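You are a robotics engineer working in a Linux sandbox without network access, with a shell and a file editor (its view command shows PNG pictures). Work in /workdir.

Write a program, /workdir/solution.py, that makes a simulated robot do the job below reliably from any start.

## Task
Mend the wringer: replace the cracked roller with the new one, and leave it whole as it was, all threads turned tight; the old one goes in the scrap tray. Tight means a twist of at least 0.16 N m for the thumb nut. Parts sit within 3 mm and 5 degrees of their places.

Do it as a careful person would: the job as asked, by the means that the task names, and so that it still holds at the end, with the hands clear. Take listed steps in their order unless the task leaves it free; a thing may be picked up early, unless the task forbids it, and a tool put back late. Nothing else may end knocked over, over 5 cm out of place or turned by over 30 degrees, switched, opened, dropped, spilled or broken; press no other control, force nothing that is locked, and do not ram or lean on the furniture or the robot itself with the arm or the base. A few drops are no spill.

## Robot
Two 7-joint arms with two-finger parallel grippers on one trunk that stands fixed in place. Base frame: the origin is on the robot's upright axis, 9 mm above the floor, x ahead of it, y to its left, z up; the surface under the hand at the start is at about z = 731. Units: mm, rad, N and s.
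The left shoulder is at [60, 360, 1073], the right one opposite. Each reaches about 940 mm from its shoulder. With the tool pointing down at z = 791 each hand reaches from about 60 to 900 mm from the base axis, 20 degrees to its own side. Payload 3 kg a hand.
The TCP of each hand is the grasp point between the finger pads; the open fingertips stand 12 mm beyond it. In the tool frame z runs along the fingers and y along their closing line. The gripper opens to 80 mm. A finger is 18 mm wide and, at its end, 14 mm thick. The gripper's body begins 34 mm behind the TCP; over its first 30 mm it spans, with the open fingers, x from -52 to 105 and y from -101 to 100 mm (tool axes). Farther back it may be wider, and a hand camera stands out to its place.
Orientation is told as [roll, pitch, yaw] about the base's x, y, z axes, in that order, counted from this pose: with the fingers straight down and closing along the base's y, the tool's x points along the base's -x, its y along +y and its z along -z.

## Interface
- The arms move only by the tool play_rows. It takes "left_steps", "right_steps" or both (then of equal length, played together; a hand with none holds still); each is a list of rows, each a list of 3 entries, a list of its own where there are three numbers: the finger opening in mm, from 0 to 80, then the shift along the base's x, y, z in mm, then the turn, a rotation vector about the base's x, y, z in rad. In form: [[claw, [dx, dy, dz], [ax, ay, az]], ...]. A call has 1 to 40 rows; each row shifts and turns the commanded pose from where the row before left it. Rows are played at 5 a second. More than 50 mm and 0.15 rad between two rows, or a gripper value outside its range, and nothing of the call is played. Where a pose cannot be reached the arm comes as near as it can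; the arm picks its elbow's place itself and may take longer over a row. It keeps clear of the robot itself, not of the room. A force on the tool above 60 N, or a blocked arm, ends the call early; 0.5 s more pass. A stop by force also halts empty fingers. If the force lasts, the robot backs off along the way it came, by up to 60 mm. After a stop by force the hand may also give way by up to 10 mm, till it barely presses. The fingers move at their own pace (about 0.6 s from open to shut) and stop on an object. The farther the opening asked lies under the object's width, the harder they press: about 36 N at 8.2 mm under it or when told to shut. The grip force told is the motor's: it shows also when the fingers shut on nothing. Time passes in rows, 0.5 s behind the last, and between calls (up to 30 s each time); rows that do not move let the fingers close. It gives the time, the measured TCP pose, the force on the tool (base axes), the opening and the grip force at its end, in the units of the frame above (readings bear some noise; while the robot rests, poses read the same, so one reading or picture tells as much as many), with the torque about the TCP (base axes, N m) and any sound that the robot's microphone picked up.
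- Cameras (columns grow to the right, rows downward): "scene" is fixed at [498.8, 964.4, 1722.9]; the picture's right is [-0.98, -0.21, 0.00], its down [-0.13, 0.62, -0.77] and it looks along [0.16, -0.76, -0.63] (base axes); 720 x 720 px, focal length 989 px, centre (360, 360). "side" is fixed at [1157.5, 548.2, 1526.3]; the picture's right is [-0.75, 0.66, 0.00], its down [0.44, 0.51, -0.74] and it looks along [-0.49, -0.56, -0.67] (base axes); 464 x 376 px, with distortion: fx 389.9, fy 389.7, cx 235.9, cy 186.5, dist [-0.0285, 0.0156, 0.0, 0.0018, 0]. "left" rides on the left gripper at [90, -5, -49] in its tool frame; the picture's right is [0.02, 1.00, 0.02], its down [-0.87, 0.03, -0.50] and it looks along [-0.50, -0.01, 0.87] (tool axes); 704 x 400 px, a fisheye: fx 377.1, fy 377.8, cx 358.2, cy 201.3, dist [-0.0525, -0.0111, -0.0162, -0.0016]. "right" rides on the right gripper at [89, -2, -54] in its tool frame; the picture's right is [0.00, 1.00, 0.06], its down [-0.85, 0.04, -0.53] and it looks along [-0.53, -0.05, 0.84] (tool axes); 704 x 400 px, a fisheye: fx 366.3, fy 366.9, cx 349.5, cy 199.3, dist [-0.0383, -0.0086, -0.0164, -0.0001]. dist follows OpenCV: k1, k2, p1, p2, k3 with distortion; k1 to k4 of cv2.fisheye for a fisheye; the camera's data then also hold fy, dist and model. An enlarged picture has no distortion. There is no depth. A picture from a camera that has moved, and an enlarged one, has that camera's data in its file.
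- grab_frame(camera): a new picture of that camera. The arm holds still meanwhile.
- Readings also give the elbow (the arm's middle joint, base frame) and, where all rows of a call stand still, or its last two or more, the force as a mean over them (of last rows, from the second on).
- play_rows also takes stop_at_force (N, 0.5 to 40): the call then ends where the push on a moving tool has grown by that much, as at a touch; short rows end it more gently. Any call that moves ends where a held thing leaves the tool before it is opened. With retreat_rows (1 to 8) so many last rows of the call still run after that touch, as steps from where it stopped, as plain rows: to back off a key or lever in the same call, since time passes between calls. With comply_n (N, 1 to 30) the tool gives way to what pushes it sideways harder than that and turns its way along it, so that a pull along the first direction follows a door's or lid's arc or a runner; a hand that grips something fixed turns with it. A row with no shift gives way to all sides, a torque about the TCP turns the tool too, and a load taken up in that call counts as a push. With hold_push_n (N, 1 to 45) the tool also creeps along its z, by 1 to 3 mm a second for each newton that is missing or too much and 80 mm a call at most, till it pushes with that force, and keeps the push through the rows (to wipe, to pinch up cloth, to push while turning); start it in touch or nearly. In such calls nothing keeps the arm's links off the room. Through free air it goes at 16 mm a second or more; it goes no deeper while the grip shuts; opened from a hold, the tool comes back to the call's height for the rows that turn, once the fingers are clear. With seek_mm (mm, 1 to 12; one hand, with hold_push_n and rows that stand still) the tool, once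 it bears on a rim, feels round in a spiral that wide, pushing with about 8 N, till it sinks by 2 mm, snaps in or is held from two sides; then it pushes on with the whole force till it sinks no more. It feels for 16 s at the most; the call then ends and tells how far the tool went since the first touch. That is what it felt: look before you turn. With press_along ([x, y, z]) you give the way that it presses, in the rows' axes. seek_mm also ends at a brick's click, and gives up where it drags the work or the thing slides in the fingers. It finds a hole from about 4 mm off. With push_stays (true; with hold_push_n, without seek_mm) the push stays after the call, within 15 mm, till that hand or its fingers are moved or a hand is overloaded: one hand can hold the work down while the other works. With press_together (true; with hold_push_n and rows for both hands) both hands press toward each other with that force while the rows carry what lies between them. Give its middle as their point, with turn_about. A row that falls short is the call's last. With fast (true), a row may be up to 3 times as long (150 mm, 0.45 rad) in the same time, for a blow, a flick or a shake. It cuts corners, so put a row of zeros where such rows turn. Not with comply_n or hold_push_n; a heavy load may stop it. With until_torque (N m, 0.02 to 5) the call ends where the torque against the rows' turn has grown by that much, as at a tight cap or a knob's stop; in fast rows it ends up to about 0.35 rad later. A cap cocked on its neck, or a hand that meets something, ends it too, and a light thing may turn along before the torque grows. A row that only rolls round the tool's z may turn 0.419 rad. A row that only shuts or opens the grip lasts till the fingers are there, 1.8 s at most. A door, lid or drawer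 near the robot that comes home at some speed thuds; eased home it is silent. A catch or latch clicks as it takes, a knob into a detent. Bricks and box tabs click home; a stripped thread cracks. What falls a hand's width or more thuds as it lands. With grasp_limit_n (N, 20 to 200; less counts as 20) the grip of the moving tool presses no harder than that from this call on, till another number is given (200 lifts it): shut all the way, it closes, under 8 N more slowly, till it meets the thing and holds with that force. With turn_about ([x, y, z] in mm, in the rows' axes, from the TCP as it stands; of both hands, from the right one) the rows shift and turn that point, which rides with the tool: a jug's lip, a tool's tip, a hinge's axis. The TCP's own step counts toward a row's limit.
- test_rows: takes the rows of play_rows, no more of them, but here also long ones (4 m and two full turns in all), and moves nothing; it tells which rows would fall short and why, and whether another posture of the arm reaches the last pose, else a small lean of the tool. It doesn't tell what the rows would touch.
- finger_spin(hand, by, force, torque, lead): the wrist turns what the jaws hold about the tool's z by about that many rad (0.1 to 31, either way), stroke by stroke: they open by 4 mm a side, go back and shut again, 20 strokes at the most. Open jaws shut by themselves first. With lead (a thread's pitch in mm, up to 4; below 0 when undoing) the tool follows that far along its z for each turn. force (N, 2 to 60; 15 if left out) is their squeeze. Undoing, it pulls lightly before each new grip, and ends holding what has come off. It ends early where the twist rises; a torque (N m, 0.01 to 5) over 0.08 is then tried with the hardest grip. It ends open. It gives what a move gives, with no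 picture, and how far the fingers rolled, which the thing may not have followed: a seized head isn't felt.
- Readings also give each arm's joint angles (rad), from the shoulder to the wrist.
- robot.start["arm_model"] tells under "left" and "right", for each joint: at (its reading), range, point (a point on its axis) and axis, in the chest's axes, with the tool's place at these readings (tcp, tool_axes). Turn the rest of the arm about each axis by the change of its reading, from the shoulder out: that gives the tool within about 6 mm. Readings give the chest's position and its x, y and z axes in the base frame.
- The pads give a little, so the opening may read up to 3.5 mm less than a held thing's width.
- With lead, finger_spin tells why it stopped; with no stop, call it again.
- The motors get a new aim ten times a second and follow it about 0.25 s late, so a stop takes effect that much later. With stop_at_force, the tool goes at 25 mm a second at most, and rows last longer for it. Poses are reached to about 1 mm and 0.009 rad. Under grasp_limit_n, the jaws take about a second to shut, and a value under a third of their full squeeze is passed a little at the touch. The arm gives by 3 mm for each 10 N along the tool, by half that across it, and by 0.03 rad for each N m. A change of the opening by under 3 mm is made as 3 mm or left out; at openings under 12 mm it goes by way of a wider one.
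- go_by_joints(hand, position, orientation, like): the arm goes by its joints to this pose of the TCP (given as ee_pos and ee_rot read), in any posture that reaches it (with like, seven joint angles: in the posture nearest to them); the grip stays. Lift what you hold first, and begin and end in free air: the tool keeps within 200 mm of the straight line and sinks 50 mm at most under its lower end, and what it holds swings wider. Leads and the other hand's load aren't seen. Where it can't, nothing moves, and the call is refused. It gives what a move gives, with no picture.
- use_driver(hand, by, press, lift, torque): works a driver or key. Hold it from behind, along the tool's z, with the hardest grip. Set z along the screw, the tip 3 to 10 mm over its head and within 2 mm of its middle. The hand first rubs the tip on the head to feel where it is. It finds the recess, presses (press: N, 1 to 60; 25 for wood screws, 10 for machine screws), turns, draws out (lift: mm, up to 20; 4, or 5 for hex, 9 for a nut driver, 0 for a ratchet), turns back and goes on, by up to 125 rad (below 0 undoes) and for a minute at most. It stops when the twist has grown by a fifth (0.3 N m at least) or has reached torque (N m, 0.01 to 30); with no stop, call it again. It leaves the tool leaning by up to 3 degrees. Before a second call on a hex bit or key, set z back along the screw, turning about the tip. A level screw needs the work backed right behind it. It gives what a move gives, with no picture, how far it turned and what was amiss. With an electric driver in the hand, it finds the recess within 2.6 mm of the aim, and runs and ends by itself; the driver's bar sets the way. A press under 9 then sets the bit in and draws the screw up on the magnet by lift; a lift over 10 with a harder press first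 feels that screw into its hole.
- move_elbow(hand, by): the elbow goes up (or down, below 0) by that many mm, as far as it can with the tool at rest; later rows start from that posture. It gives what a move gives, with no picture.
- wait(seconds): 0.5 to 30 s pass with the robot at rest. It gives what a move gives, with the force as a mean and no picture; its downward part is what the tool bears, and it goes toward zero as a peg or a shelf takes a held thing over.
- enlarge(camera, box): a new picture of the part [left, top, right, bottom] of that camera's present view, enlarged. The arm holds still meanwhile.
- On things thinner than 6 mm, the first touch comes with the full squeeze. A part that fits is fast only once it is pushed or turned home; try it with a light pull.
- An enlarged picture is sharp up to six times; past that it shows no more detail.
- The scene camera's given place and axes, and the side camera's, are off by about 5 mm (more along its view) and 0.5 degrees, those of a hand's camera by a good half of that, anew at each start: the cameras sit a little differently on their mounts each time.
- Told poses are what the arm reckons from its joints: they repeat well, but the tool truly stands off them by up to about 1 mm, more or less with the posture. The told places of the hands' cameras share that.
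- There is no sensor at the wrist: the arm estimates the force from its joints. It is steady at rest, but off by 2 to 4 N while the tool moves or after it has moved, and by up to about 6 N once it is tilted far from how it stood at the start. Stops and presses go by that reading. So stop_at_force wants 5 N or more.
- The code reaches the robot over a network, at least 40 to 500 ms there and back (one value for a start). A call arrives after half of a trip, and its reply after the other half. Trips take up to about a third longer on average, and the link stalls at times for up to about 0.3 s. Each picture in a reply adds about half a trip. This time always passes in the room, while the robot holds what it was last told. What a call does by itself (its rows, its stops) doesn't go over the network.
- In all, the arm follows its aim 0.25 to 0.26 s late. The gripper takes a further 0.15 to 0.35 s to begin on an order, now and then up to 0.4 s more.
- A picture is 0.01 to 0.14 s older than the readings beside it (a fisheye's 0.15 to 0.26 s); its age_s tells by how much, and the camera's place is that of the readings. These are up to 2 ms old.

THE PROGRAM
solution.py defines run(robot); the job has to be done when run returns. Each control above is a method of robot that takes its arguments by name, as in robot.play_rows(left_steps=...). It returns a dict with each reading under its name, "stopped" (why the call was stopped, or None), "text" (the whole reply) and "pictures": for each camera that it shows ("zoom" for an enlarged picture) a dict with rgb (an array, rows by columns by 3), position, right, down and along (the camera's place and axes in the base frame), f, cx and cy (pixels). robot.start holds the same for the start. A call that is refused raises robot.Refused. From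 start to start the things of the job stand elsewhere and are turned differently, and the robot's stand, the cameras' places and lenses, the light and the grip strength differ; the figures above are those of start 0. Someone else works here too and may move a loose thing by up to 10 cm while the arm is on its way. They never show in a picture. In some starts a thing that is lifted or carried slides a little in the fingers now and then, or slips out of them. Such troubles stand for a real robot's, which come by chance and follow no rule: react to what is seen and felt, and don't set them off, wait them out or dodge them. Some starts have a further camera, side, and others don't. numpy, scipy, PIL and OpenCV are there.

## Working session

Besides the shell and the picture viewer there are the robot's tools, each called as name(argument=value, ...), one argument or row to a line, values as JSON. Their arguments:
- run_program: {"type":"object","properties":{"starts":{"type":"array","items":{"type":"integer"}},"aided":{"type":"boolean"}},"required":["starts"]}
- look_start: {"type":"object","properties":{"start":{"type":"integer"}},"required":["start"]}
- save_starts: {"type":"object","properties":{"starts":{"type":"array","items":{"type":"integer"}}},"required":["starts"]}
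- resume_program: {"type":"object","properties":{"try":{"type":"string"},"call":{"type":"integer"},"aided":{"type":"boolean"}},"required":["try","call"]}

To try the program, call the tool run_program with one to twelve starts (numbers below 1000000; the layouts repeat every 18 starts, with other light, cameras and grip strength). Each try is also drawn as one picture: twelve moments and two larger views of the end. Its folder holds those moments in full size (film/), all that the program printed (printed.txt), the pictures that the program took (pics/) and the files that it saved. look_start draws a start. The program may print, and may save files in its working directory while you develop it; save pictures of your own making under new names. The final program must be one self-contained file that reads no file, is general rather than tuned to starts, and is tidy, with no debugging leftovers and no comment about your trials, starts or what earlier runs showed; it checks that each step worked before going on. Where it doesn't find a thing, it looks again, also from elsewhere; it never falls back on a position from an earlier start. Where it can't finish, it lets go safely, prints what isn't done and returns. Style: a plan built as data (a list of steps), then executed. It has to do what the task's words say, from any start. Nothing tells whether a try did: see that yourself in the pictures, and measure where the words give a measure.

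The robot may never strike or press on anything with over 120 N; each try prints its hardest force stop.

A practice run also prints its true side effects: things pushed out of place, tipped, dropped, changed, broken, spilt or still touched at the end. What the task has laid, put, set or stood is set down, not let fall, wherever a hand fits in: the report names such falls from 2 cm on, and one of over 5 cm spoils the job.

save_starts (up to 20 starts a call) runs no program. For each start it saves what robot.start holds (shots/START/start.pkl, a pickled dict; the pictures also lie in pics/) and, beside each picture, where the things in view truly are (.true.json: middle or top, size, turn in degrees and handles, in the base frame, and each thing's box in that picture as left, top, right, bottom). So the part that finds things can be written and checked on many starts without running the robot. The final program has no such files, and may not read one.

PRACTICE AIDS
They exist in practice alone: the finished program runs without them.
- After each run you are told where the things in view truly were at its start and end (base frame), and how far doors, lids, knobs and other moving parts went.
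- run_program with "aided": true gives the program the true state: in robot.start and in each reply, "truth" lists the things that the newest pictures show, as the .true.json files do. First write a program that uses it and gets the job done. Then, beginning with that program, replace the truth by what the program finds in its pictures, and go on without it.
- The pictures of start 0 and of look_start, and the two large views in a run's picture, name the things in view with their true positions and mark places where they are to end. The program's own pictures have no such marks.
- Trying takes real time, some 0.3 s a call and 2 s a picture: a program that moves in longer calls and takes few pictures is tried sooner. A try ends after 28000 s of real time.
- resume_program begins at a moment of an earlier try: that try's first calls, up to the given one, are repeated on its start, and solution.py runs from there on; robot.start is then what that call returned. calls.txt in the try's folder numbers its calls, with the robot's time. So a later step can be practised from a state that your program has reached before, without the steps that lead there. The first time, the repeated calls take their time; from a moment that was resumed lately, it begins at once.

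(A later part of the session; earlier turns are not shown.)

View /workdir/v/a.jpg

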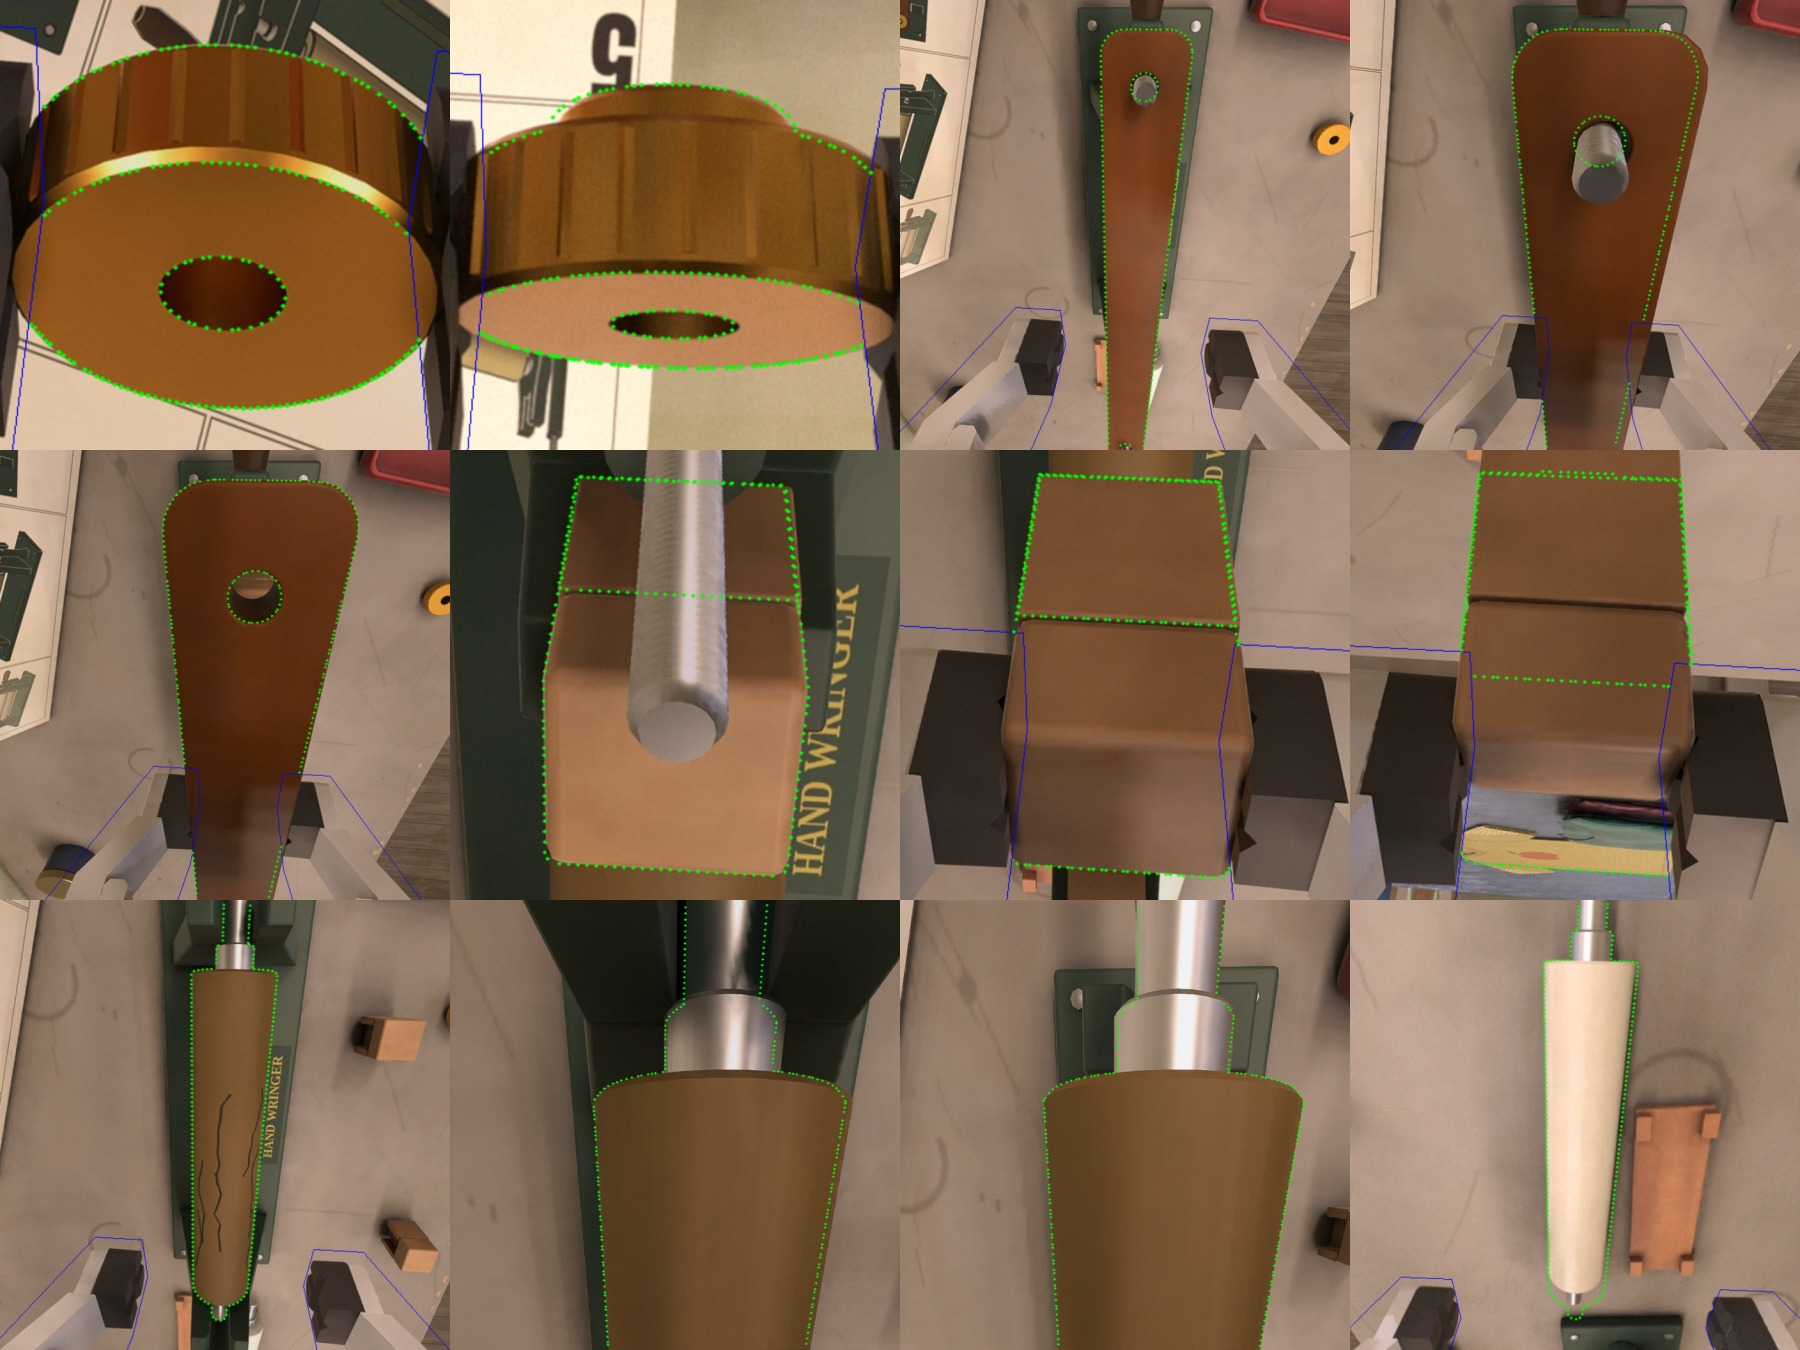

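```bash
cd /workdir && ls && cat src/a_geometry.py src/b_vision.py src/c_parts.py
```

```text
E0.pkl
dev.py
exp2.py
exp_lib.py
mont.py
pics
runs
shots
solution.py
src
start0
t1.py
t2.py
t3.py
truth.py
v
"""Mend the hand wringer: swap its cracked roller for the new one.

Every part is found by fitting its outline to pictures of the hand cameras, on the
bench before it is gripped and again in the fingers before it is fitted.
Lengths are in mm, angles in rad; poses are 4 x 4 matrices in the base frame.
"""
import itertools

import cv2
import numpy as np
from scipy.spatial.transform import Rotation

HANDS = ("left", "right")
UP = np.array([0.0, 0.0, 1.0])


class Trouble(Exception):
    """A step cannot be finished."""


class Lost(Trouble):
    """The part is no longer in the fingers."""


# ---------------------------------------------------------------- poses

def shift(x=0.0, y=0.0, z=0.0):
    pose = np.eye(4)
    pose[:3, 3] = x, y, z
    return pose


def turn(x=0.0, y=0.0, z=0.0):
    pose = np.eye(4)
    pose[:3, :3] = Rotation.from_rotvec([x, y, z]).as_matrix()
    return pose


def inv(pose):
    return np.linalg.inv(pose)


def apply(pose, points):
    return np.asarray(points, float) @ pose[:3, :3].T + pose[:3, 3]


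def place(pose):
    return pose[:3, 3].copy()


def heading(pose):
    return float(np.arctan2(pose[1, 0], pose[0, 0]))


def raised(pose, by):
    return shift(z=by) @ pose


def at_height(pose, z):
    return raised(pose, z - pose[2, 3])


def nudged(pose, step):
    """The pose shifted by step[:3] and turned about its own origin by step[3:], in base axes."""
    out = turn(*step[3:]) @ pose
    out[:3, 3] = pose[:3, 3] + step[:3]
    return out


def gap(start, end):
    """The step that nudges start into end."""
    spin = Rotation.from_matrix(end[:3, :3] @ start[:3, :3].T).as_rotvec()
    return np.r_[end[:3, 3] - start[:3, 3], spin]


def wrap(angle):
    return (angle + np.pi) % (2 * np.pi) - np.pi


def norm(vectors):
    return np.linalg.norm(vectors, axis=-1)


def ring(radius, z, count=48):
    angles = np.arange(count) * 2 * np.pi / count
    return np.c_[radius * np.cos(angles), radius * np.sin(angles), np.full(count, float(z))]


def drum(radius, low, high, bevel):
    """Corners of a cylinder about z with bevelled rims."""
    return np.vstack([ring(radius - bevel, low), ring(radius, low + bevel),
                      ring(radius, high - bevel), ring(radius - bevel, high)])


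def box(xs, ys, zs):
    return np.array(list(itertools.product(xs, ys, zs)), float)


def slab(length, width, low, high, corner, bevel):
    """Corners of a box with rounded upright edges and bevelled rims."""
    points = apply(turn(z=np.pi / 48), drum(corner, low, high, bevel))
    points[:, :2] += np.sign(points[:, :2]) * [length / 2 - corner, width / 2 - corner]
    return points


# ---------------------------------------------------------------- pictures

def camera_pose(picture):
    axes = np.column_stack([picture["right"], picture["down"], picture["along"]])
    pose = shift(*picture["position"])
    pose[:3, :3] = Rotation.from_matrix(axes).as_matrix()
    return pose


def to_pixels(lens, points):
    """Pixels of points that are given in the camera's axes."""
    side = np.maximum(norm(points[..., :2]), 1e-9)
    if lens.get("model") == "fisheye":
        angle = np.arctan2(side, points[..., 2])
        bent = angle * np.polyval([*lens["dist"][::-1], 1.0], np.minimum(angle, 1.2) ** 2)
    else:
        bent = side / np.maximum(points[..., 2], 0.02 * side)
        if "dist" in lens:
            bent = bent * np.polyval([lens["dist"][1], lens["dist"][0], 1.0], np.minimum(bent, 1.0) ** 2)
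    focal = [lens["f"], lens.get("fy", lens["f"])]
    return points[..., :2] * (bent / side)[..., None] * focal + [lens["cx"], lens["cy"]]


def sample(image, pixels):
    """Values of an image at a table of pixels."""
    return cv2.remap(image, pixels.astype(np.float32), None, cv2.INTER_LINEAR, borderMode=cv2.BORDER_REPLICATE)


def ramp(values, zero, one):
    return np.clip((values - zero) / (one - zero), 0, 1).astype(np.float32)


def within(corners, pixels, margin=0.0):
    """Which pixels lie in the convex hull of the corners, grown by the margin."""
    hull = cv2.convexHull(corners.astype(np.float32))[:, 0].astype(float)
    sides = np.roll(hull, -1, 0) - hull
    outward = sides[:, ::-1] * [1, -1] / np.maximum(norm(sides), 1e-9)[:, None]
    return (pixels @ outward.T - (hull * outward).sum(1)).max(-1) < margin


class View:
    """A picture with its camera. Its tones are brightness, redness and yellowness, all logarithmic."""

    def __init__(self, picture, correction=np.eye(4), screens=()):
        self.lens = picture
        self.told = camera_pose(picture)
        self.pose = self.told @ correction
        self.screens = list(screens)
        smooth = cv2.GaussianBlur(np.asarray(picture["rgb"], np.float32), (0, 0), 1.0)
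        red, green, blue = np.moveaxis(np.log(smooth + 10), 2, 0)
        self.tones = np.dstack([(red + green) / 2, 2 * (red - green), 1.5 * (green - blue)])
        self.size = np.array(self.tones.shape[1::-1])

    def pixels(self, points):
        return to_pixels(self.lens, apply(inv(self.pose), points))

    def shows(self, pixels, margin=4):
        """Which pixels are in the picture and not behind a screen such as a finger."""
        seen = ((pixels > margin) & (pixels < self.size - 1 - margin)).all(-1)
        for screen in self.screens:
            seen &= ~within(self.pixels(screen), pixels)
        return seen

    def on_level(self, pixels, z):
        """Where the rays of these pixels of an enlarged picture meet the level z."""
        flat = (np.asarray(pixels, float) - [self.lens["cx"], self.lens["cy"]]) / self.lens["f"]
        rays = np.concatenate([flat, np.ones_like(flat[..., :1])], -1) @ self.pose[:3, :3].T
        return place(self.pose) + rays * (z - self.pose[2, 3]) / np.minimum(rays[..., 2:], -1e-3)


class Shape:
    """Convex solids, the flat marks on them (loop and the way it faces) and a test of their colour."""

    def __init__(self, solids, marks=(), tint=None):
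        self.solids, self.marks, self.tint = solids, marks, tint

    def scaled(self, by):
        return Shape([s * by for s in self.solids], [(m * by, way) for m, way in self.marks], self.tint)

    def likeness(self, view):
        return self.tint(view.tones) if self.tint else np.ones(view.tones.shape[:2], np.float32)

    def outline(self, view, pose, count):
        """Points on the visible edges, and beside each a point 1 mm farther out, in the shape's axes."""
        eye = inv(pose) @ view.pose
        hulls = [view.pixels(apply(pose, solid)) for solid in self.solids]
        marks = [m for m, way in self.marks if (place(eye) - m[0]) @ way > 0.15 * norm(place(eye) - m[0])]
        points, outward, weights = [np.zeros((0, 3))], [np.zeros((0, 2))], [np.zeros(0)]
        for number, corners in enumerate([*self.solids, *marks]):
            flat = view.pixels(apply(pose, corners)).astype(np.float32)
            loop = corners[cv2.convexHull(flat, returnPoints=False)[:, 0]]
            loop = np.vstack([loop, loop[:1]])
            along = np.r_[0, np.cumsum(norm(np.diff(loop, axis=0)))]
            stations = np.linspace(0, along[-1], int(np.clip(2 * along[-1], 60, 900)))
            dense = np.column_stack([np.interp(stations, along, loop[:, k]) for k in range(3)])
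            pixels = view.pixels(apply(pose, dense))
            sides = np.diff(pixels, axis=0)
            keep = view.shows(pixels[:-1]) & (norm(sides) > 1e-6)
            if number < len(hulls):
                for other in hulls[:number] + hulls[number + 1:]:
                    keep &= ~within(other, pixels[:-1], 1.0)
            points.append(dense[:-1][keep])
            outward.append(sides[keep][:, ::-1] * [1, -1] / norm(sides[keep])[:, None])
            weights.append(norm(sides[keep]))
        points, outward, weights = np.vstack(points), np.vstack(outward), np.cumsum(np.concatenate(weights))
        if len(points) < 12:
            return None
        chosen = np.searchsorted(weights, (np.arange(count) + 0.5) / count * weights[-1])
        return points[chosen], points[chosen] + outward[chosen] @ eye[:3, :2].T


def freedoms(shifts=(), turns=()):
    """The steps that a fit may take: shifts along some directions, turns about others."""
    return np.array([[*d, 0, 0, 0] for d in shifts] + [[0, 0, 0, *d] for d in turns], float)


def contrast(view, likeness, edge, pose, steps, slack):
    """For each step from the pose: how well the outline parts the shape's colour from another."""
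    spins = Rotation.from_rotvec(steps[:, 3:]).as_matrix() @ pose[:3, :3]
    origins = (place(pose) + steps[:, :3])[:, None]
    reach = slack * (edge[1] - edge[0])
    inner = view.pixels((edge[0] - reach) @ spins.transpose(0, 2, 1) + origins)
    outer = view.pixels((edge[0] + reach) @ spins.transpose(0, 2, 1) + origins)
    differs = ramp(norm(sample(view.tones, inner) - sample(view.tones, outer)), 0.04, 0.3)
    alike = sample(likeness, inner) * (1 - 0.5 * sample(likeness, outer))
    return (alike * differs * ((inner > 0) & (inner < view.size)).all(-1)).mean(1)


def lattice(counts):
    return np.array(list(itertools.product(*[range(-n, n + 1) for n in counts])), float)


def sensitivity(view, edge, pose, ways):
    """How far each outline point seems to move outward, in mm, for a unit step along each way."""
    pixels = view.pixels(apply(pose, edge[0]))
    normals = view.pixels(apply(pose, edge[1])) - pixels
    normals /= norm(normals)[:, None] ** 2
    return np.column_stack([((view.pixels(apply(nudged(pose, 1e-3 * way), edge[0])) - pixels) * normals).sum(1)
                            for way in ways]) * 1e3


def search(view, shape, pose, ways, spans, slacks):
    """Try a grid of steps within the spans, then ever finer grids about the best one."""
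    likeness = shape.likeness(view)
    ways = ways * np.array(spans, float)[:, None]
    gone = np.zeros(len(ways))
    for level, slack in enumerate(slacks):
        edge = shape.outline(view, pose, 140 if level else 80)
        if edge is None:
            break
        moves = sensitivity(view, edge, pose, ways) / slack
        if level == 0:
            counts = np.clip(np.ceil(1.4 * np.sqrt((moves ** 2).mean(0))), 1, 14).astype(int)
            grid = lattice(counts) / counts
        else:
            values, axes = np.linalg.eigh(moves.T @ moves / len(moves) / 0.5 ** 2 + 25 * np.eye(len(ways)))
            grid = lattice([5 if len(ways) < 4 else 3 if len(ways) < 5 else 2] * len(ways)) @ (axes / np.sqrt(values)).T
            grid = grid[np.abs(gone + grid).max(1) < 1.2]
        merit = contrast(view, likeness, edge, pose, grid @ ways, slack)
        best = grid[np.argmax(merit - 0.01 * norm(gone + grid))]
        pose, gone = nudged(pose, best @ ways), gone + best
    return pose


def match_edges(view, shape, pose, slack):
    """Outline points, their normals in the picture, the nearest sharp edges and which were found."""
    edge = shape.outline(view, pose, 160)
    if edge is None:
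        return np.zeros((0, 3)), np.zeros((0, 2)), np.zeros((0, 2)), np.zeros(0, bool)
    pixels = view.pixels(apply(pose, edge[0]))
    normals = view.pixels(apply(pose, edge[1])) - pixels
    per_mm = norm(normals)[:, None]
    normals /= per_mm
    reach = np.maximum(slack * per_mm, 2.5)
    offsets = np.arange(-np.ceil(reach.max()) - 2, np.ceil(reach.max()) + 3)
    profile = sample(view.tones, pixels[:, None] + offsets[:, None] * normals[:, None])
    slope = norm(profile[:, 2:] - profile[:, :-2])
    before, middle, after = slope[:, :-2], slope[:, 1:-1], slope[:, 2:]
    offsets = offsets[2:-2]
    peaks = (middle >= before) & (middle > after) & (middle > 0.045) & (np.abs(offsets) <= reach)
    merit = peaks * np.sqrt(np.minimum(middle, 0.5)) * (1 - 0.5 * np.abs(offsets) / reach)
    best = np.arange(len(pixels)), merit.argmax(1)
    bend = np.maximum(2 * middle[best] - before[best] - after[best], 1e-6)
    found = offsets[best[1]] + np.clip((after[best] - before[best]) / (2 * bend), -0.5, 0.5)
    return edge[0], normals / per_mm, pixels + found[:, None] * normals, peaks[best]


def robust_step(misses, probes, slack, stiffness):
    """One damped Gauss-Newton step on a function of some numbers that gives misses in mm."""
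    now = misses(np.zeros(len(probes)))
    slopes = np.column_stack([(misses(probe) - now) / probe.sum() for probe in np.diag(probes)])
    step = np.zeros(len(probes))
    for _ in range(4):
        weighted = slopes.T / (1 + ((now + slopes @ step) / (0.3 * slack)) ** 2)
        step = -np.linalg.solve(weighted @ slopes + np.diag(stiffness), weighted @ now)
    return step


def refine(views, shape, pose, ways, slacks=(1.6, 1.2, 0.8, 0.6)):
    """Draw the outline onto the edges in the views. Gives the pose and the share of the outline that fits."""
    probes = np.where(norm(ways[:, :3]) > 0, 0.05, 0.0005)
    share = 0.0
    for slack in slacks:
        matches = [match_edges(view, shape, pose, slack) for view in views]
        if sum(found.sum() for *_, found in matches) < 20:
            return pose, 0.0

        def misses(step):
            moved = nudged(pose, step @ ways)
            return np.concatenate([((view.pixels(apply(moved, points)) - targets) * normals).sum(1)[found]
                                   for view, (points, normals, targets, found) in zip(views, matches)])

        step = robust_step(misses, probes, slack, (0.01 / probes) ** 2)
        share = (np.abs(misses(step)) < 0.8 * slack).sum() / sum(len(found) for *_, found in matches)
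        pose = nudged(pose, step @ ways)
    return pose, share


def fit(view, shape, pose, ways, spans):
    """The pose of the shape near the given one, and how sure that is, from 0 to 1."""
    fine = max(0.25, 1.6 * norm(place(pose) - place(view.pose)) / view.lens["f"])
    pose = search(view, shape, pose, ways, spans, np.geomspace(3.0, fine, 5))
    pose, share = refine([view], shape, pose, ways, fine * np.array([2.0, 1.6, 1.6]))
    edge = shape.outline(view, pose, 120)
    if edge is None:
        return pose, 0.0
    return pose, float(share * np.sqrt(contrast(view, shape.likeness(view), edge, pose, np.zeros((1, 6)), 2 * fine)[0]))


# ---------------------------------------------------------------- the wringer's design
# Sizes at scale 1. The wringer's axes: x along the rollers, y toward the robot, z up from the bench.

STUD_X, STUD_TOP = 152.0, 200.0
HORN_X, HORN_TOP = 120.0, 149.5
ROLLER_Z, BLOCK_Z, BAR_Z, NUT_Z = 115.5, 161.5, 177.0, 193.5
THREAD_PITCH, THREAD_LENGTH = 1.25, 8.0
TRAY_LENGTH, TRAY_WIDTH, TRAY_HEIGHT, TRAY_FLOOR = 310.0, 100.0, 30.0, 4.0
X, Y = np.eye(3)[:2]


def warmth(tones):
    return tones[..., 1] / 2 + tones[..., 2] / 1.5


def is_brass(tones):
    return np.maximum(ramp(tones[..., 2], 0.35, 0.8), 0.6 * ramp(tones[..., 0], 5.2, 5.45))


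def is_dark_wood(tones):
    return ramp(tones[..., 1], 0.45, 0.85)


def is_light_wood(tones):
    return ramp(warmth(tones), 0.3, 0.55)


def is_white(tones):
    level = np.median(tones[..., 0])
    return ramp(tones[..., 0], level - 0.35, level + 0.35) * ramp(warmth(tones), 0.85, 0.55)


def is_red(tones):
    return ramp(tones[..., 1], 0.7, 1.1) * ramp(tones[..., 1] - tones[..., 2], 0.3, 0.7)


def is_green(tones):
    return ramp(tones[..., 1] - np.median(tones[..., 1]), -0.15, -0.4) * ramp(tones[..., 0], 4.8, 4.4)


def roller_shape(tint):
    lying = turn(y=np.pi / 2)
    drums = drum(20, -100, 100, 1.0), drum(8.5, -110.5, 110.5, 0.6), drum(5.7, -133, 133, 0.6)
    return Shape([apply(lying, d) for d in drums], tint=tint)


def block_shape():
    """Its origin is the middle of the head; two cheeks and the web between them hang below."""
    cheeks = [box([9 * s, 14 * s], [-13.8, 13.8], [-36, -8]) for s in (-1, 1)]
    faces = [(box([14 * s], [-13.6, 13.6], [-35.8, -8.3]), s * X) for s in (-1, 1)]
    grooves = [(box([-9, 9], [14 * s], [-36, -8]), s * Y) for s in (-1, 1)]
    solids = [slab(28, 28, -8, 8, 1.6, 0.8), *cheeks, box([-8, 8], [-5.7, 5.7], [-40, -8])]
    return Shape(solids, faces + grooves, is_light_wood)


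NUT_MARKS = [(ring(14.05, 4.5), UP), (ring(4.2, 4.5), UP)]
SHAPES = {
    "nut": Shape([drum(14.9, -4.5, 4.5, 0.8), drum(9, -8.5, -4.5, 0.3)],
                 NUT_MARKS + [(ring(14.05, -4.5), -UP), (ring(8.8, -8.5), -UP), (ring(4.2, -8.5), -UP)], is_brass),
    "screwed nut": Shape([drum(14.9, -4.5, 4.5, 0.8)], NUT_MARKS + [(ring(2.8, 6.5), UP)], is_brass),
    "bar": Shape([slab(340, 32, -7.5, 7.5, 8, 0.5)],
                 [(ring(4.9, 7.5 * s) + [x, 0, 0], s * UP) for x in (-STUD_X, STUD_X) for s in (-1, 1)], is_dark_wood),
    "block": block_shape(),
    "old roller": roller_shape(is_light_wood),
    "new roller": roller_shape(is_white),
    "tray": Shape([slab(TRAY_LENGTH, TRAY_WIDTH, 0, TRAY_HEIGHT, 8, 1.0)], tint=is_red),
}
```

```bash
cd /workdir && cat exp_lib.py exp2.py dev.py truth.py mont.py t1.py t3.py
```

```text
import numpy as np, pickle
from scipy.spatial.transform import Rotation as Rot
class X:
    def __init__(s,robot):
        s.robot=robot; s.r=robot.start
        s.cmd={h:(np.array(s.r[h+'_ee_pos']),Rot.from_euler('xyz',s.r[h+'_ee_rot'])) for h in('left','right')}
        s.claw={'left':80,'right':80}
    def sync(s,h): s.cmd[h]=(np.array(s.r[h+'_ee_pos']),Rot.from_euler('xyz',s.r[h+'_ee_rot']))
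    def show(s,h,tag=''):
        r=s.r
        extra=[l for l in r['text'].split('\n') if not l.startswith(('left_','right_','chest','time','right joints','left joints'))]
        print(tag,'t',r['time'],r[h+'_ee_pos'],r[h+'_ee_rot'],'F',r[h+'_contact_force'],'T',r[h+'_torque'],'w',r[h+'_grip_width'],r[h+'_finger_force'],r['stopped'],extra)
    def call(s,name,h,**k):
        s.r=getattr(s.robot,name)(**k); s.show(h,name); return s.r
    def goto(s,h,p,R=None,claw=None,step=40,still=0,**k):
        p0,R0=s.cmd[h]
        if R is None: R=R0
        if not isinstance(R,Rot): R=Rot.from_euler('xyz',R)
        if claw is not None: s.claw[h]=claw
        d=np.array(p,float)-p0; w=(R*R0.inv()).as_rotvec()
        n=int(max(1,np.ceil(np.linalg.norm(d)/step),np.ceil(np.linalg.norm(w)/0.12)))
        s.r=s.robot.play_rows(**{h+'_steps':[[s.claw[h],(d/n).tolist(),(w/n).tolist()]]*n+[[s.claw[h],[0,0,0],[0,0,0]]]*still},**k)
        s.cmd[h]=(np.array(p,float),R)
        s.show(h,'goto '+str(np.round(p,1)))
        if s.r['stopped']: s.sync(h)
    def rel(s,h,d,**k): s.goto(h,s.cmd[h][0]+np.array(d),**k)
    def grip(s,h,c,**k): s.goto(h,s.cmd[h][0],claw=c,still=2,**k)
    def truth(s,name,cam='scene'):
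        r=s.robot.grab_frame(camera=cam)
        L=[t for t in r['truth'] if t['name']==name]
        print('truth',[(t['centre'],t['yaw'],t['tilt']) for t in L])
        return L
def F(yaw,pitch=0,roll=0): return Rot.from_euler('z',yaw)*Rot.from_euler('x',roll)*Rot.from_euler('y',-pitch)
def run(robot):
    x=X(robot); Z=[0,0,0]; up=np.array([0,0,1.])
    N={'right':np.array([765.3,-282.2,916.3]),'left':np.array([795.0,0.8,916.3])}
    C=(N['left']+N['right'])/2; u=(N['left']-N['right']); u/=np.linalg.norm(u); wy=np.arctan2(u[1],u[0]); n=np.cross(u,up)
    def W(a,b,z): return np.r_[(C+a*u+b*n)[:2],z]
    log=[]
    def box(h,b,tag=''):
        r=robot.enlarge(camera=h,box=b); log.append((tag,h,r,x.r)); pickle.dump(log,open('log.pkl','wb'))
    WIDE=[120,100,580,300]
    def rest(h): x.goto(h,np.r_[x.cmd[h][0][:2],max(980,x.cmd[h][0][2])]); x.goto(h,[520,-400 if h=='right' else 400,1050],F(0),claw=80); x.sync(h)
    def put(h,P,R,z=960):
        x.goto(h,[P[0],P[1],z],R); x.sync(h); x.goto(h,P+6*up,R); x.goto(h,P-5*up,step=1.5,stop_at_force=6); x.grip(h,48); x.rel(h,50*up); box(h,WIDE,'put')
    for h,sg in(('right',1),('left',-1)):
        lean=0.35 if h=='left' else 0
        x.goto(h,N[h]+50*up,F(-0.4 if lean else 0,lean),claw=45); x.sync(h); x.goto(h,N[h]+(10 if lean else 8)*up,step=10); x.grip(h,0); x.rel(h,30*up,step=6)
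        box(h,[270,340,450,400],'nut held')
        put(h,np.array([600,-200,745.]) if h=='right' else np.array([640,250,747.]),F(0,lean)); rest(h)
    h='right'
    x.goto(h,W(-67,0,960),F(wy),claw=50); x.sync(h); box(h,WIDE,'bar'); x.goto(h,W(-67,0,899),F(wy),step=10,stop_at_force=8); x.grip(h,0); box(h,WIDE,'bar gripped')
    box('scene',[270,150,430,310]);box('side',[110,70,210,170])
    x.rel(h,45*up,step=6,stop_at_force=10); box(h,WIDE,'bar held')
    put(h,np.array([735,-620,740.]),F(1.5)); x.goto(h,[735,-620,970])
    x.goto(h,W(-112,0,940),F(wy),claw=45); box(h,WIDE,'block'); box(h,[270,150,450,330],'block')
    x.goto(h,W(-112,0,891),step=10,stop_at_force=8); x.goto(h,W(-112,0,884),step=1.5,stop_at_force=6); x.rel(h,2*up);x.grip(h,0);box('side',[110,70,210,170]); x.rel(h,70*up,step=6,stop_at_force=10); box(h,[230,300,470,400],'block held'); box('scene',[310,180,410,280]);box('side',[120,90,190,160])
    put(h,np.array([665,-190,777.]),F(wy)); x.rel(h,150*up)
    x.goto(h,W(112,0,940),F(wy,0.35),claw=45); x.sync(h); box(h,WIDE,'block')
    x.goto(h,W(112,0,893),F(wy,0.35),step=10,stop_at_force=8); x.grip(h,0); x.rel(h,55*up,step=6,stop_at_force=10); box(h,[230,300,470,400],'block held')
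    put(h,np.array([620,0,779.]),F(wy,0.35)); x.rel(h,150*up)
    x.goto(h,W(-112,0,930),F(wy),claw=55); x.sync(h); box(h,[270,130,450,310],'seat')
    x.goto(h,W(-30,0,930)); box(h,[250,0,450,60],'seat top')
    x.goto(h,W(-100,0,940),F(wy-1.57)); box(h,[250,130,430,310],'seat')
    x.goto(h,W(0,0,930),F(wy,-0.14)); x.sync(h); box(h,WIDE,'old'); x.goto(h,W(0,0,841),F(wy,-0.14),step=10,stop_at_force=8); x.grip(h,0); box(h,[180,0,520,20],'roller gripped');box('side',[110,70,210,170]);box('scene',[270,180,430,340])
    x.rel(h,65*up,step=6,stop_at_force=15); box(h,[180,0,520,20],'roller held'); x.rel(h,50*up)
    put(h,np.array([601,-423,756.]),F(np.radians(74),-0.14)); x.rel(h,160*up)
    x.goto(h,W(-112,0,930),F(wy),claw=55); x.sync(h); box(h,[270,130,450,310],'empty')
    x.goto(h,W(-30,0,930)); box(h,[250,0,450,60],'empty top')
    x.goto(h,W(40,0,930),F(wy,0.4)); box(h,[250,200,450,400],'empty far')
    rest(h); h='left'
    x.goto(h,[792,205,850],F(np.radians(-101))); box(h,WIDE,'new'); box(h,[270,0,450,20],'new end'); rest(h)
import glob,pickle
exec(''.join(open(f).read() for f in sorted(glob.glob('/workdir/src/[a-y]_*.py'))))
from mont import mont
np.set_printoptions(precision=2,suppress=True,linewidth=160)
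def draw(view,items,crop=False):
    im=np.ascontiguousarray(view.lens['rgb'][...,::-1]).copy(); allp=[]
    for s in view.screens:
        cv2.polylines(im,[cv2.convexHull(np.clip(view.pixels(s),-1e4,1e4).astype(np.int32))],True,(255,0,0),1)
    for k,(shape,pose) in enumerate(items):
        e=shape.outline(view,pose,200)
        if e is None: continue
        p=view.pixels(apply(pose,e[0])); allp.append(p)
        for q in p: cv2.circle(im,tuple(np.round(q*16).astype(int)),20,[(0,255,0),(255,255,0),(255,0,255)][k%3],-1,cv2.LINE_AA,4)
    if crop and allp:
        p=np.vstack(allp); c=(p.min(0)+p.max(0))/2; r=min(352,(p.max(0)-p.min(0)).max()/2+25); c=np.clip(c,r,704-r)
        im=cv2.resize(im[int(c[1]-r):int(c[1]+r),int(c[0]-r):int(c[0]+r)],(704,704))
    return im
import json,numpy as np
def truth(s):
    seen={}
    import glob
    for f in glob.glob(f'/workdir/shots/{s}/pics/000_*.true.json'):
        for t in json.load(open(f))['things']:
            t={a:b for a,b in t.items() if a!='box'}
            seen[json.dumps(t)]=t
    out={}
    for t in seen.values(): out.setdefault(t['name'],[]).append(t)
    return out
if __name__=='__main__':
    import os
    for s in sorted(map(int,os.listdir('shots'))):
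        T=truth(s)
        b=T['pressure bar'][0]; n=T.get('new roller',[{}])[0]; tr=[t for t in T['scrap tray'] if 'top' in t][0]
        c=T.get('roller cradle',[{}])[0]
        print(s,'bar',b['centre'],b['size'][0],b['yaw'],'| new',n.get('centre'),n.get('yaw'),n.get('tilt'),'| cradle',c.get('centre'),c.get('yaw'),'| tray',tr['top'],tr['yaw'], T.get('wringer crank',[{}])[0].get('handles'), set(T)-{'pressure bar','new roller','scrap tray','roller cradle','wringer crank','thumb nut','bearing block','cracked roller'})
import sys,cv2,numpy as np
def mont(ims,cols,w=None,out='v/t.jpg',labels=None):
    ims=[cv2.imread(i) if isinstance(i,str) else i for i in ims]
    if w: ims=[cv2.resize(i,(w,int(i.shape[0]*w/i.shape[1])),interpolation=cv2.INTER_AREA if w<i.shape[1] else cv2.INTER_CUBIC) for i in ims]
    H=max(i.shape[0] for i in ims);W=max(i.shape[1] for i in ims)
    rows=(len(ims)+cols-1)//cols
    M=np.zeros((rows*H,cols*W,3),np.uint8)
    for k,i in enumerate(ims):
        if i.ndim==2:i=np.dstack([i]*3)
        M[k//cols*H:k//cols*H+i.shape[0],k%cols*W:k%cols*W+i.shape[1]]=i
        if labels: cv2.putText(M,str(labels[k]),(k%cols*W+3,k//cols*H+14),0,0.5,(0,255,255),1)
    cv2.imwrite('/workdir/'+out,M,[cv2.IMWRITE_JPEG_QUALITY,92])
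if __name__=='__main__':
    mont(sys.argv[4:],int(sys.argv[2]),int(sys.argv[3]),sys.argv[1],[f.split('/')[-1] for f in sys.argv[4:]])
from dev import *
from scipy.optimize import least_squares
L=pickle.load(open('runs/008_start0/log.pkl','rb'))
nut=Shape([drum(15,4,13,0.8)],[(ring(14.2,13),UP),(ring(4.15,13),UP),(ring(2.8,15),UP)])
ims=[];E={}
for h,ix,N in(('right',range(3,8),[765.3,-282.2,904]),('left',range(11,16),[795,.9,904])):
    V=[View(L[i][1]['pictures']['zoom']) for i in ix]; sh=nut.scaled(.935); obs=[]
    for v in V:
        p,q=fit(v,sh,shift(*N),freedoms(np.eye(3)),[8,8,8]); print(h,place(p),q); ims.append(draw(v,[(sh,p)],True))
        obs.append(apply(inv(v.pose)@p,[0,0,13*.935]))
    def res(x,dep=0.1):
        e=nudged(np.eye(4),x[:6]); r=[]
        for v,o in zip(V,obs):
            c=apply(inv(v.told@e),x[6:]); d=o/norm(o); r+=[*(c-(c@d)*d)/0.2,(c@d-norm(o))*dep]
        return np.r_[r,x[:3]/3,x[3:6]/0.005,(x[8]-916.3)/0.2]
    s=least_squares(res,np.r_[np.zeros(6),N],x_scale=[1]*3+[.01]*3+[1]*3); print(s.x[:3],np.degrees(s.x[3:6]),s.x[6:]); r=s.fun[:20].reshape(5,4); print(norm(r[:,:3])*.2,r[:,3]*10)
    E[h]=nudged(np.eye(4),s.x[:6])
pickle.dump(E,open('E0.pkl','wb'))
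mont([ims[i] for i in (1,3,8,9)],4,470,'v/a.jpg')
from dev import *
import time
L=pickle.load(open('runs/009_start0/log.pkl','rb')); E=pickle.load(open('E0.pkl','rb')); k=.935
HOME=np.diag([-1.,1,-1,1])
def tool(i):
    h=L[i][1]; r=L[i][3]; T=shift(*r[h+'_ee_pos']); T[:3,:3]=Rotation.from_euler('xyz',r[h+'_ee_rot']).as_matrix(); return T@HOME
def V(i):
    h=L[i][1]; w=L[i][3][h+'_grip_width']/2
    return View(L[i][2]['pictures']['zoom'],E[h],[apply(tool(i),np.vstack([box([-9.5,9.5],[s*(w-0.3),s*(w+15)],[-8,12.8]),box([-11,11],[s*(w+8),s*(w+30)],[-45,-30])])) for s in(-1,1)])
wy=np.arctan2(282.6,29.7);W=shift(780.4,-140.5,731.3)@turn(z=wy)
ims=[]
for i,name,P in[(0,'nut',shift(765,-281.5,946)),(2,'nut',shift(794.5,0,946)@turn(z=-.4)),(4,'bar',W@shift(z=177*k)),(5,'bar',W@shift(z=177*k)),(8,'bar',W@shift(z=177*k+44)),
   (11,'block',W@shift(-120*k,0,161.5*k)),(13,'block',W@shift(-120*k,0,161.5*k+69)),(18,'block',W@shift(120*k,0,161.5*k+55)),(23,'old roller',W@shift(z=115.5*k)),(24,'old roller',W@shift(z=115.5*k)),(27,'old roller',W@shift(z=115.5*k+64)),(32,'new roller',shift(792,205,749.5)@turn(z=np.radians(-101)))]:
    v=V(i); sh=SHAPES[name].scaled(k); t=time.time(); a=P[:3,:3].T
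    p,q=fit(v,sh,P,freedoms([a[0],a[2]],[a[1]]),[8,8,.25]); p,q2=refine([v],sh,p,freedoms(a,a[1:] if name not in('nut',) else a[1:2]),(1.2,.8,.6,.5))
    g=gap(np.eye(4),inv(P)@p); H=inv(tool(i))@p
    print(i,name,'d',g[:3],np.degrees(g[3:]),'q %.2f %.2f t %.1f'%(q,q2,time.time()-t),'in tool',place(H),'yaw %.2f'%np.degrees(H[1,0])); ims.append(draw(v,[(sh,p)],True))
mont(ims,4,450,'v/a.jpg')
```

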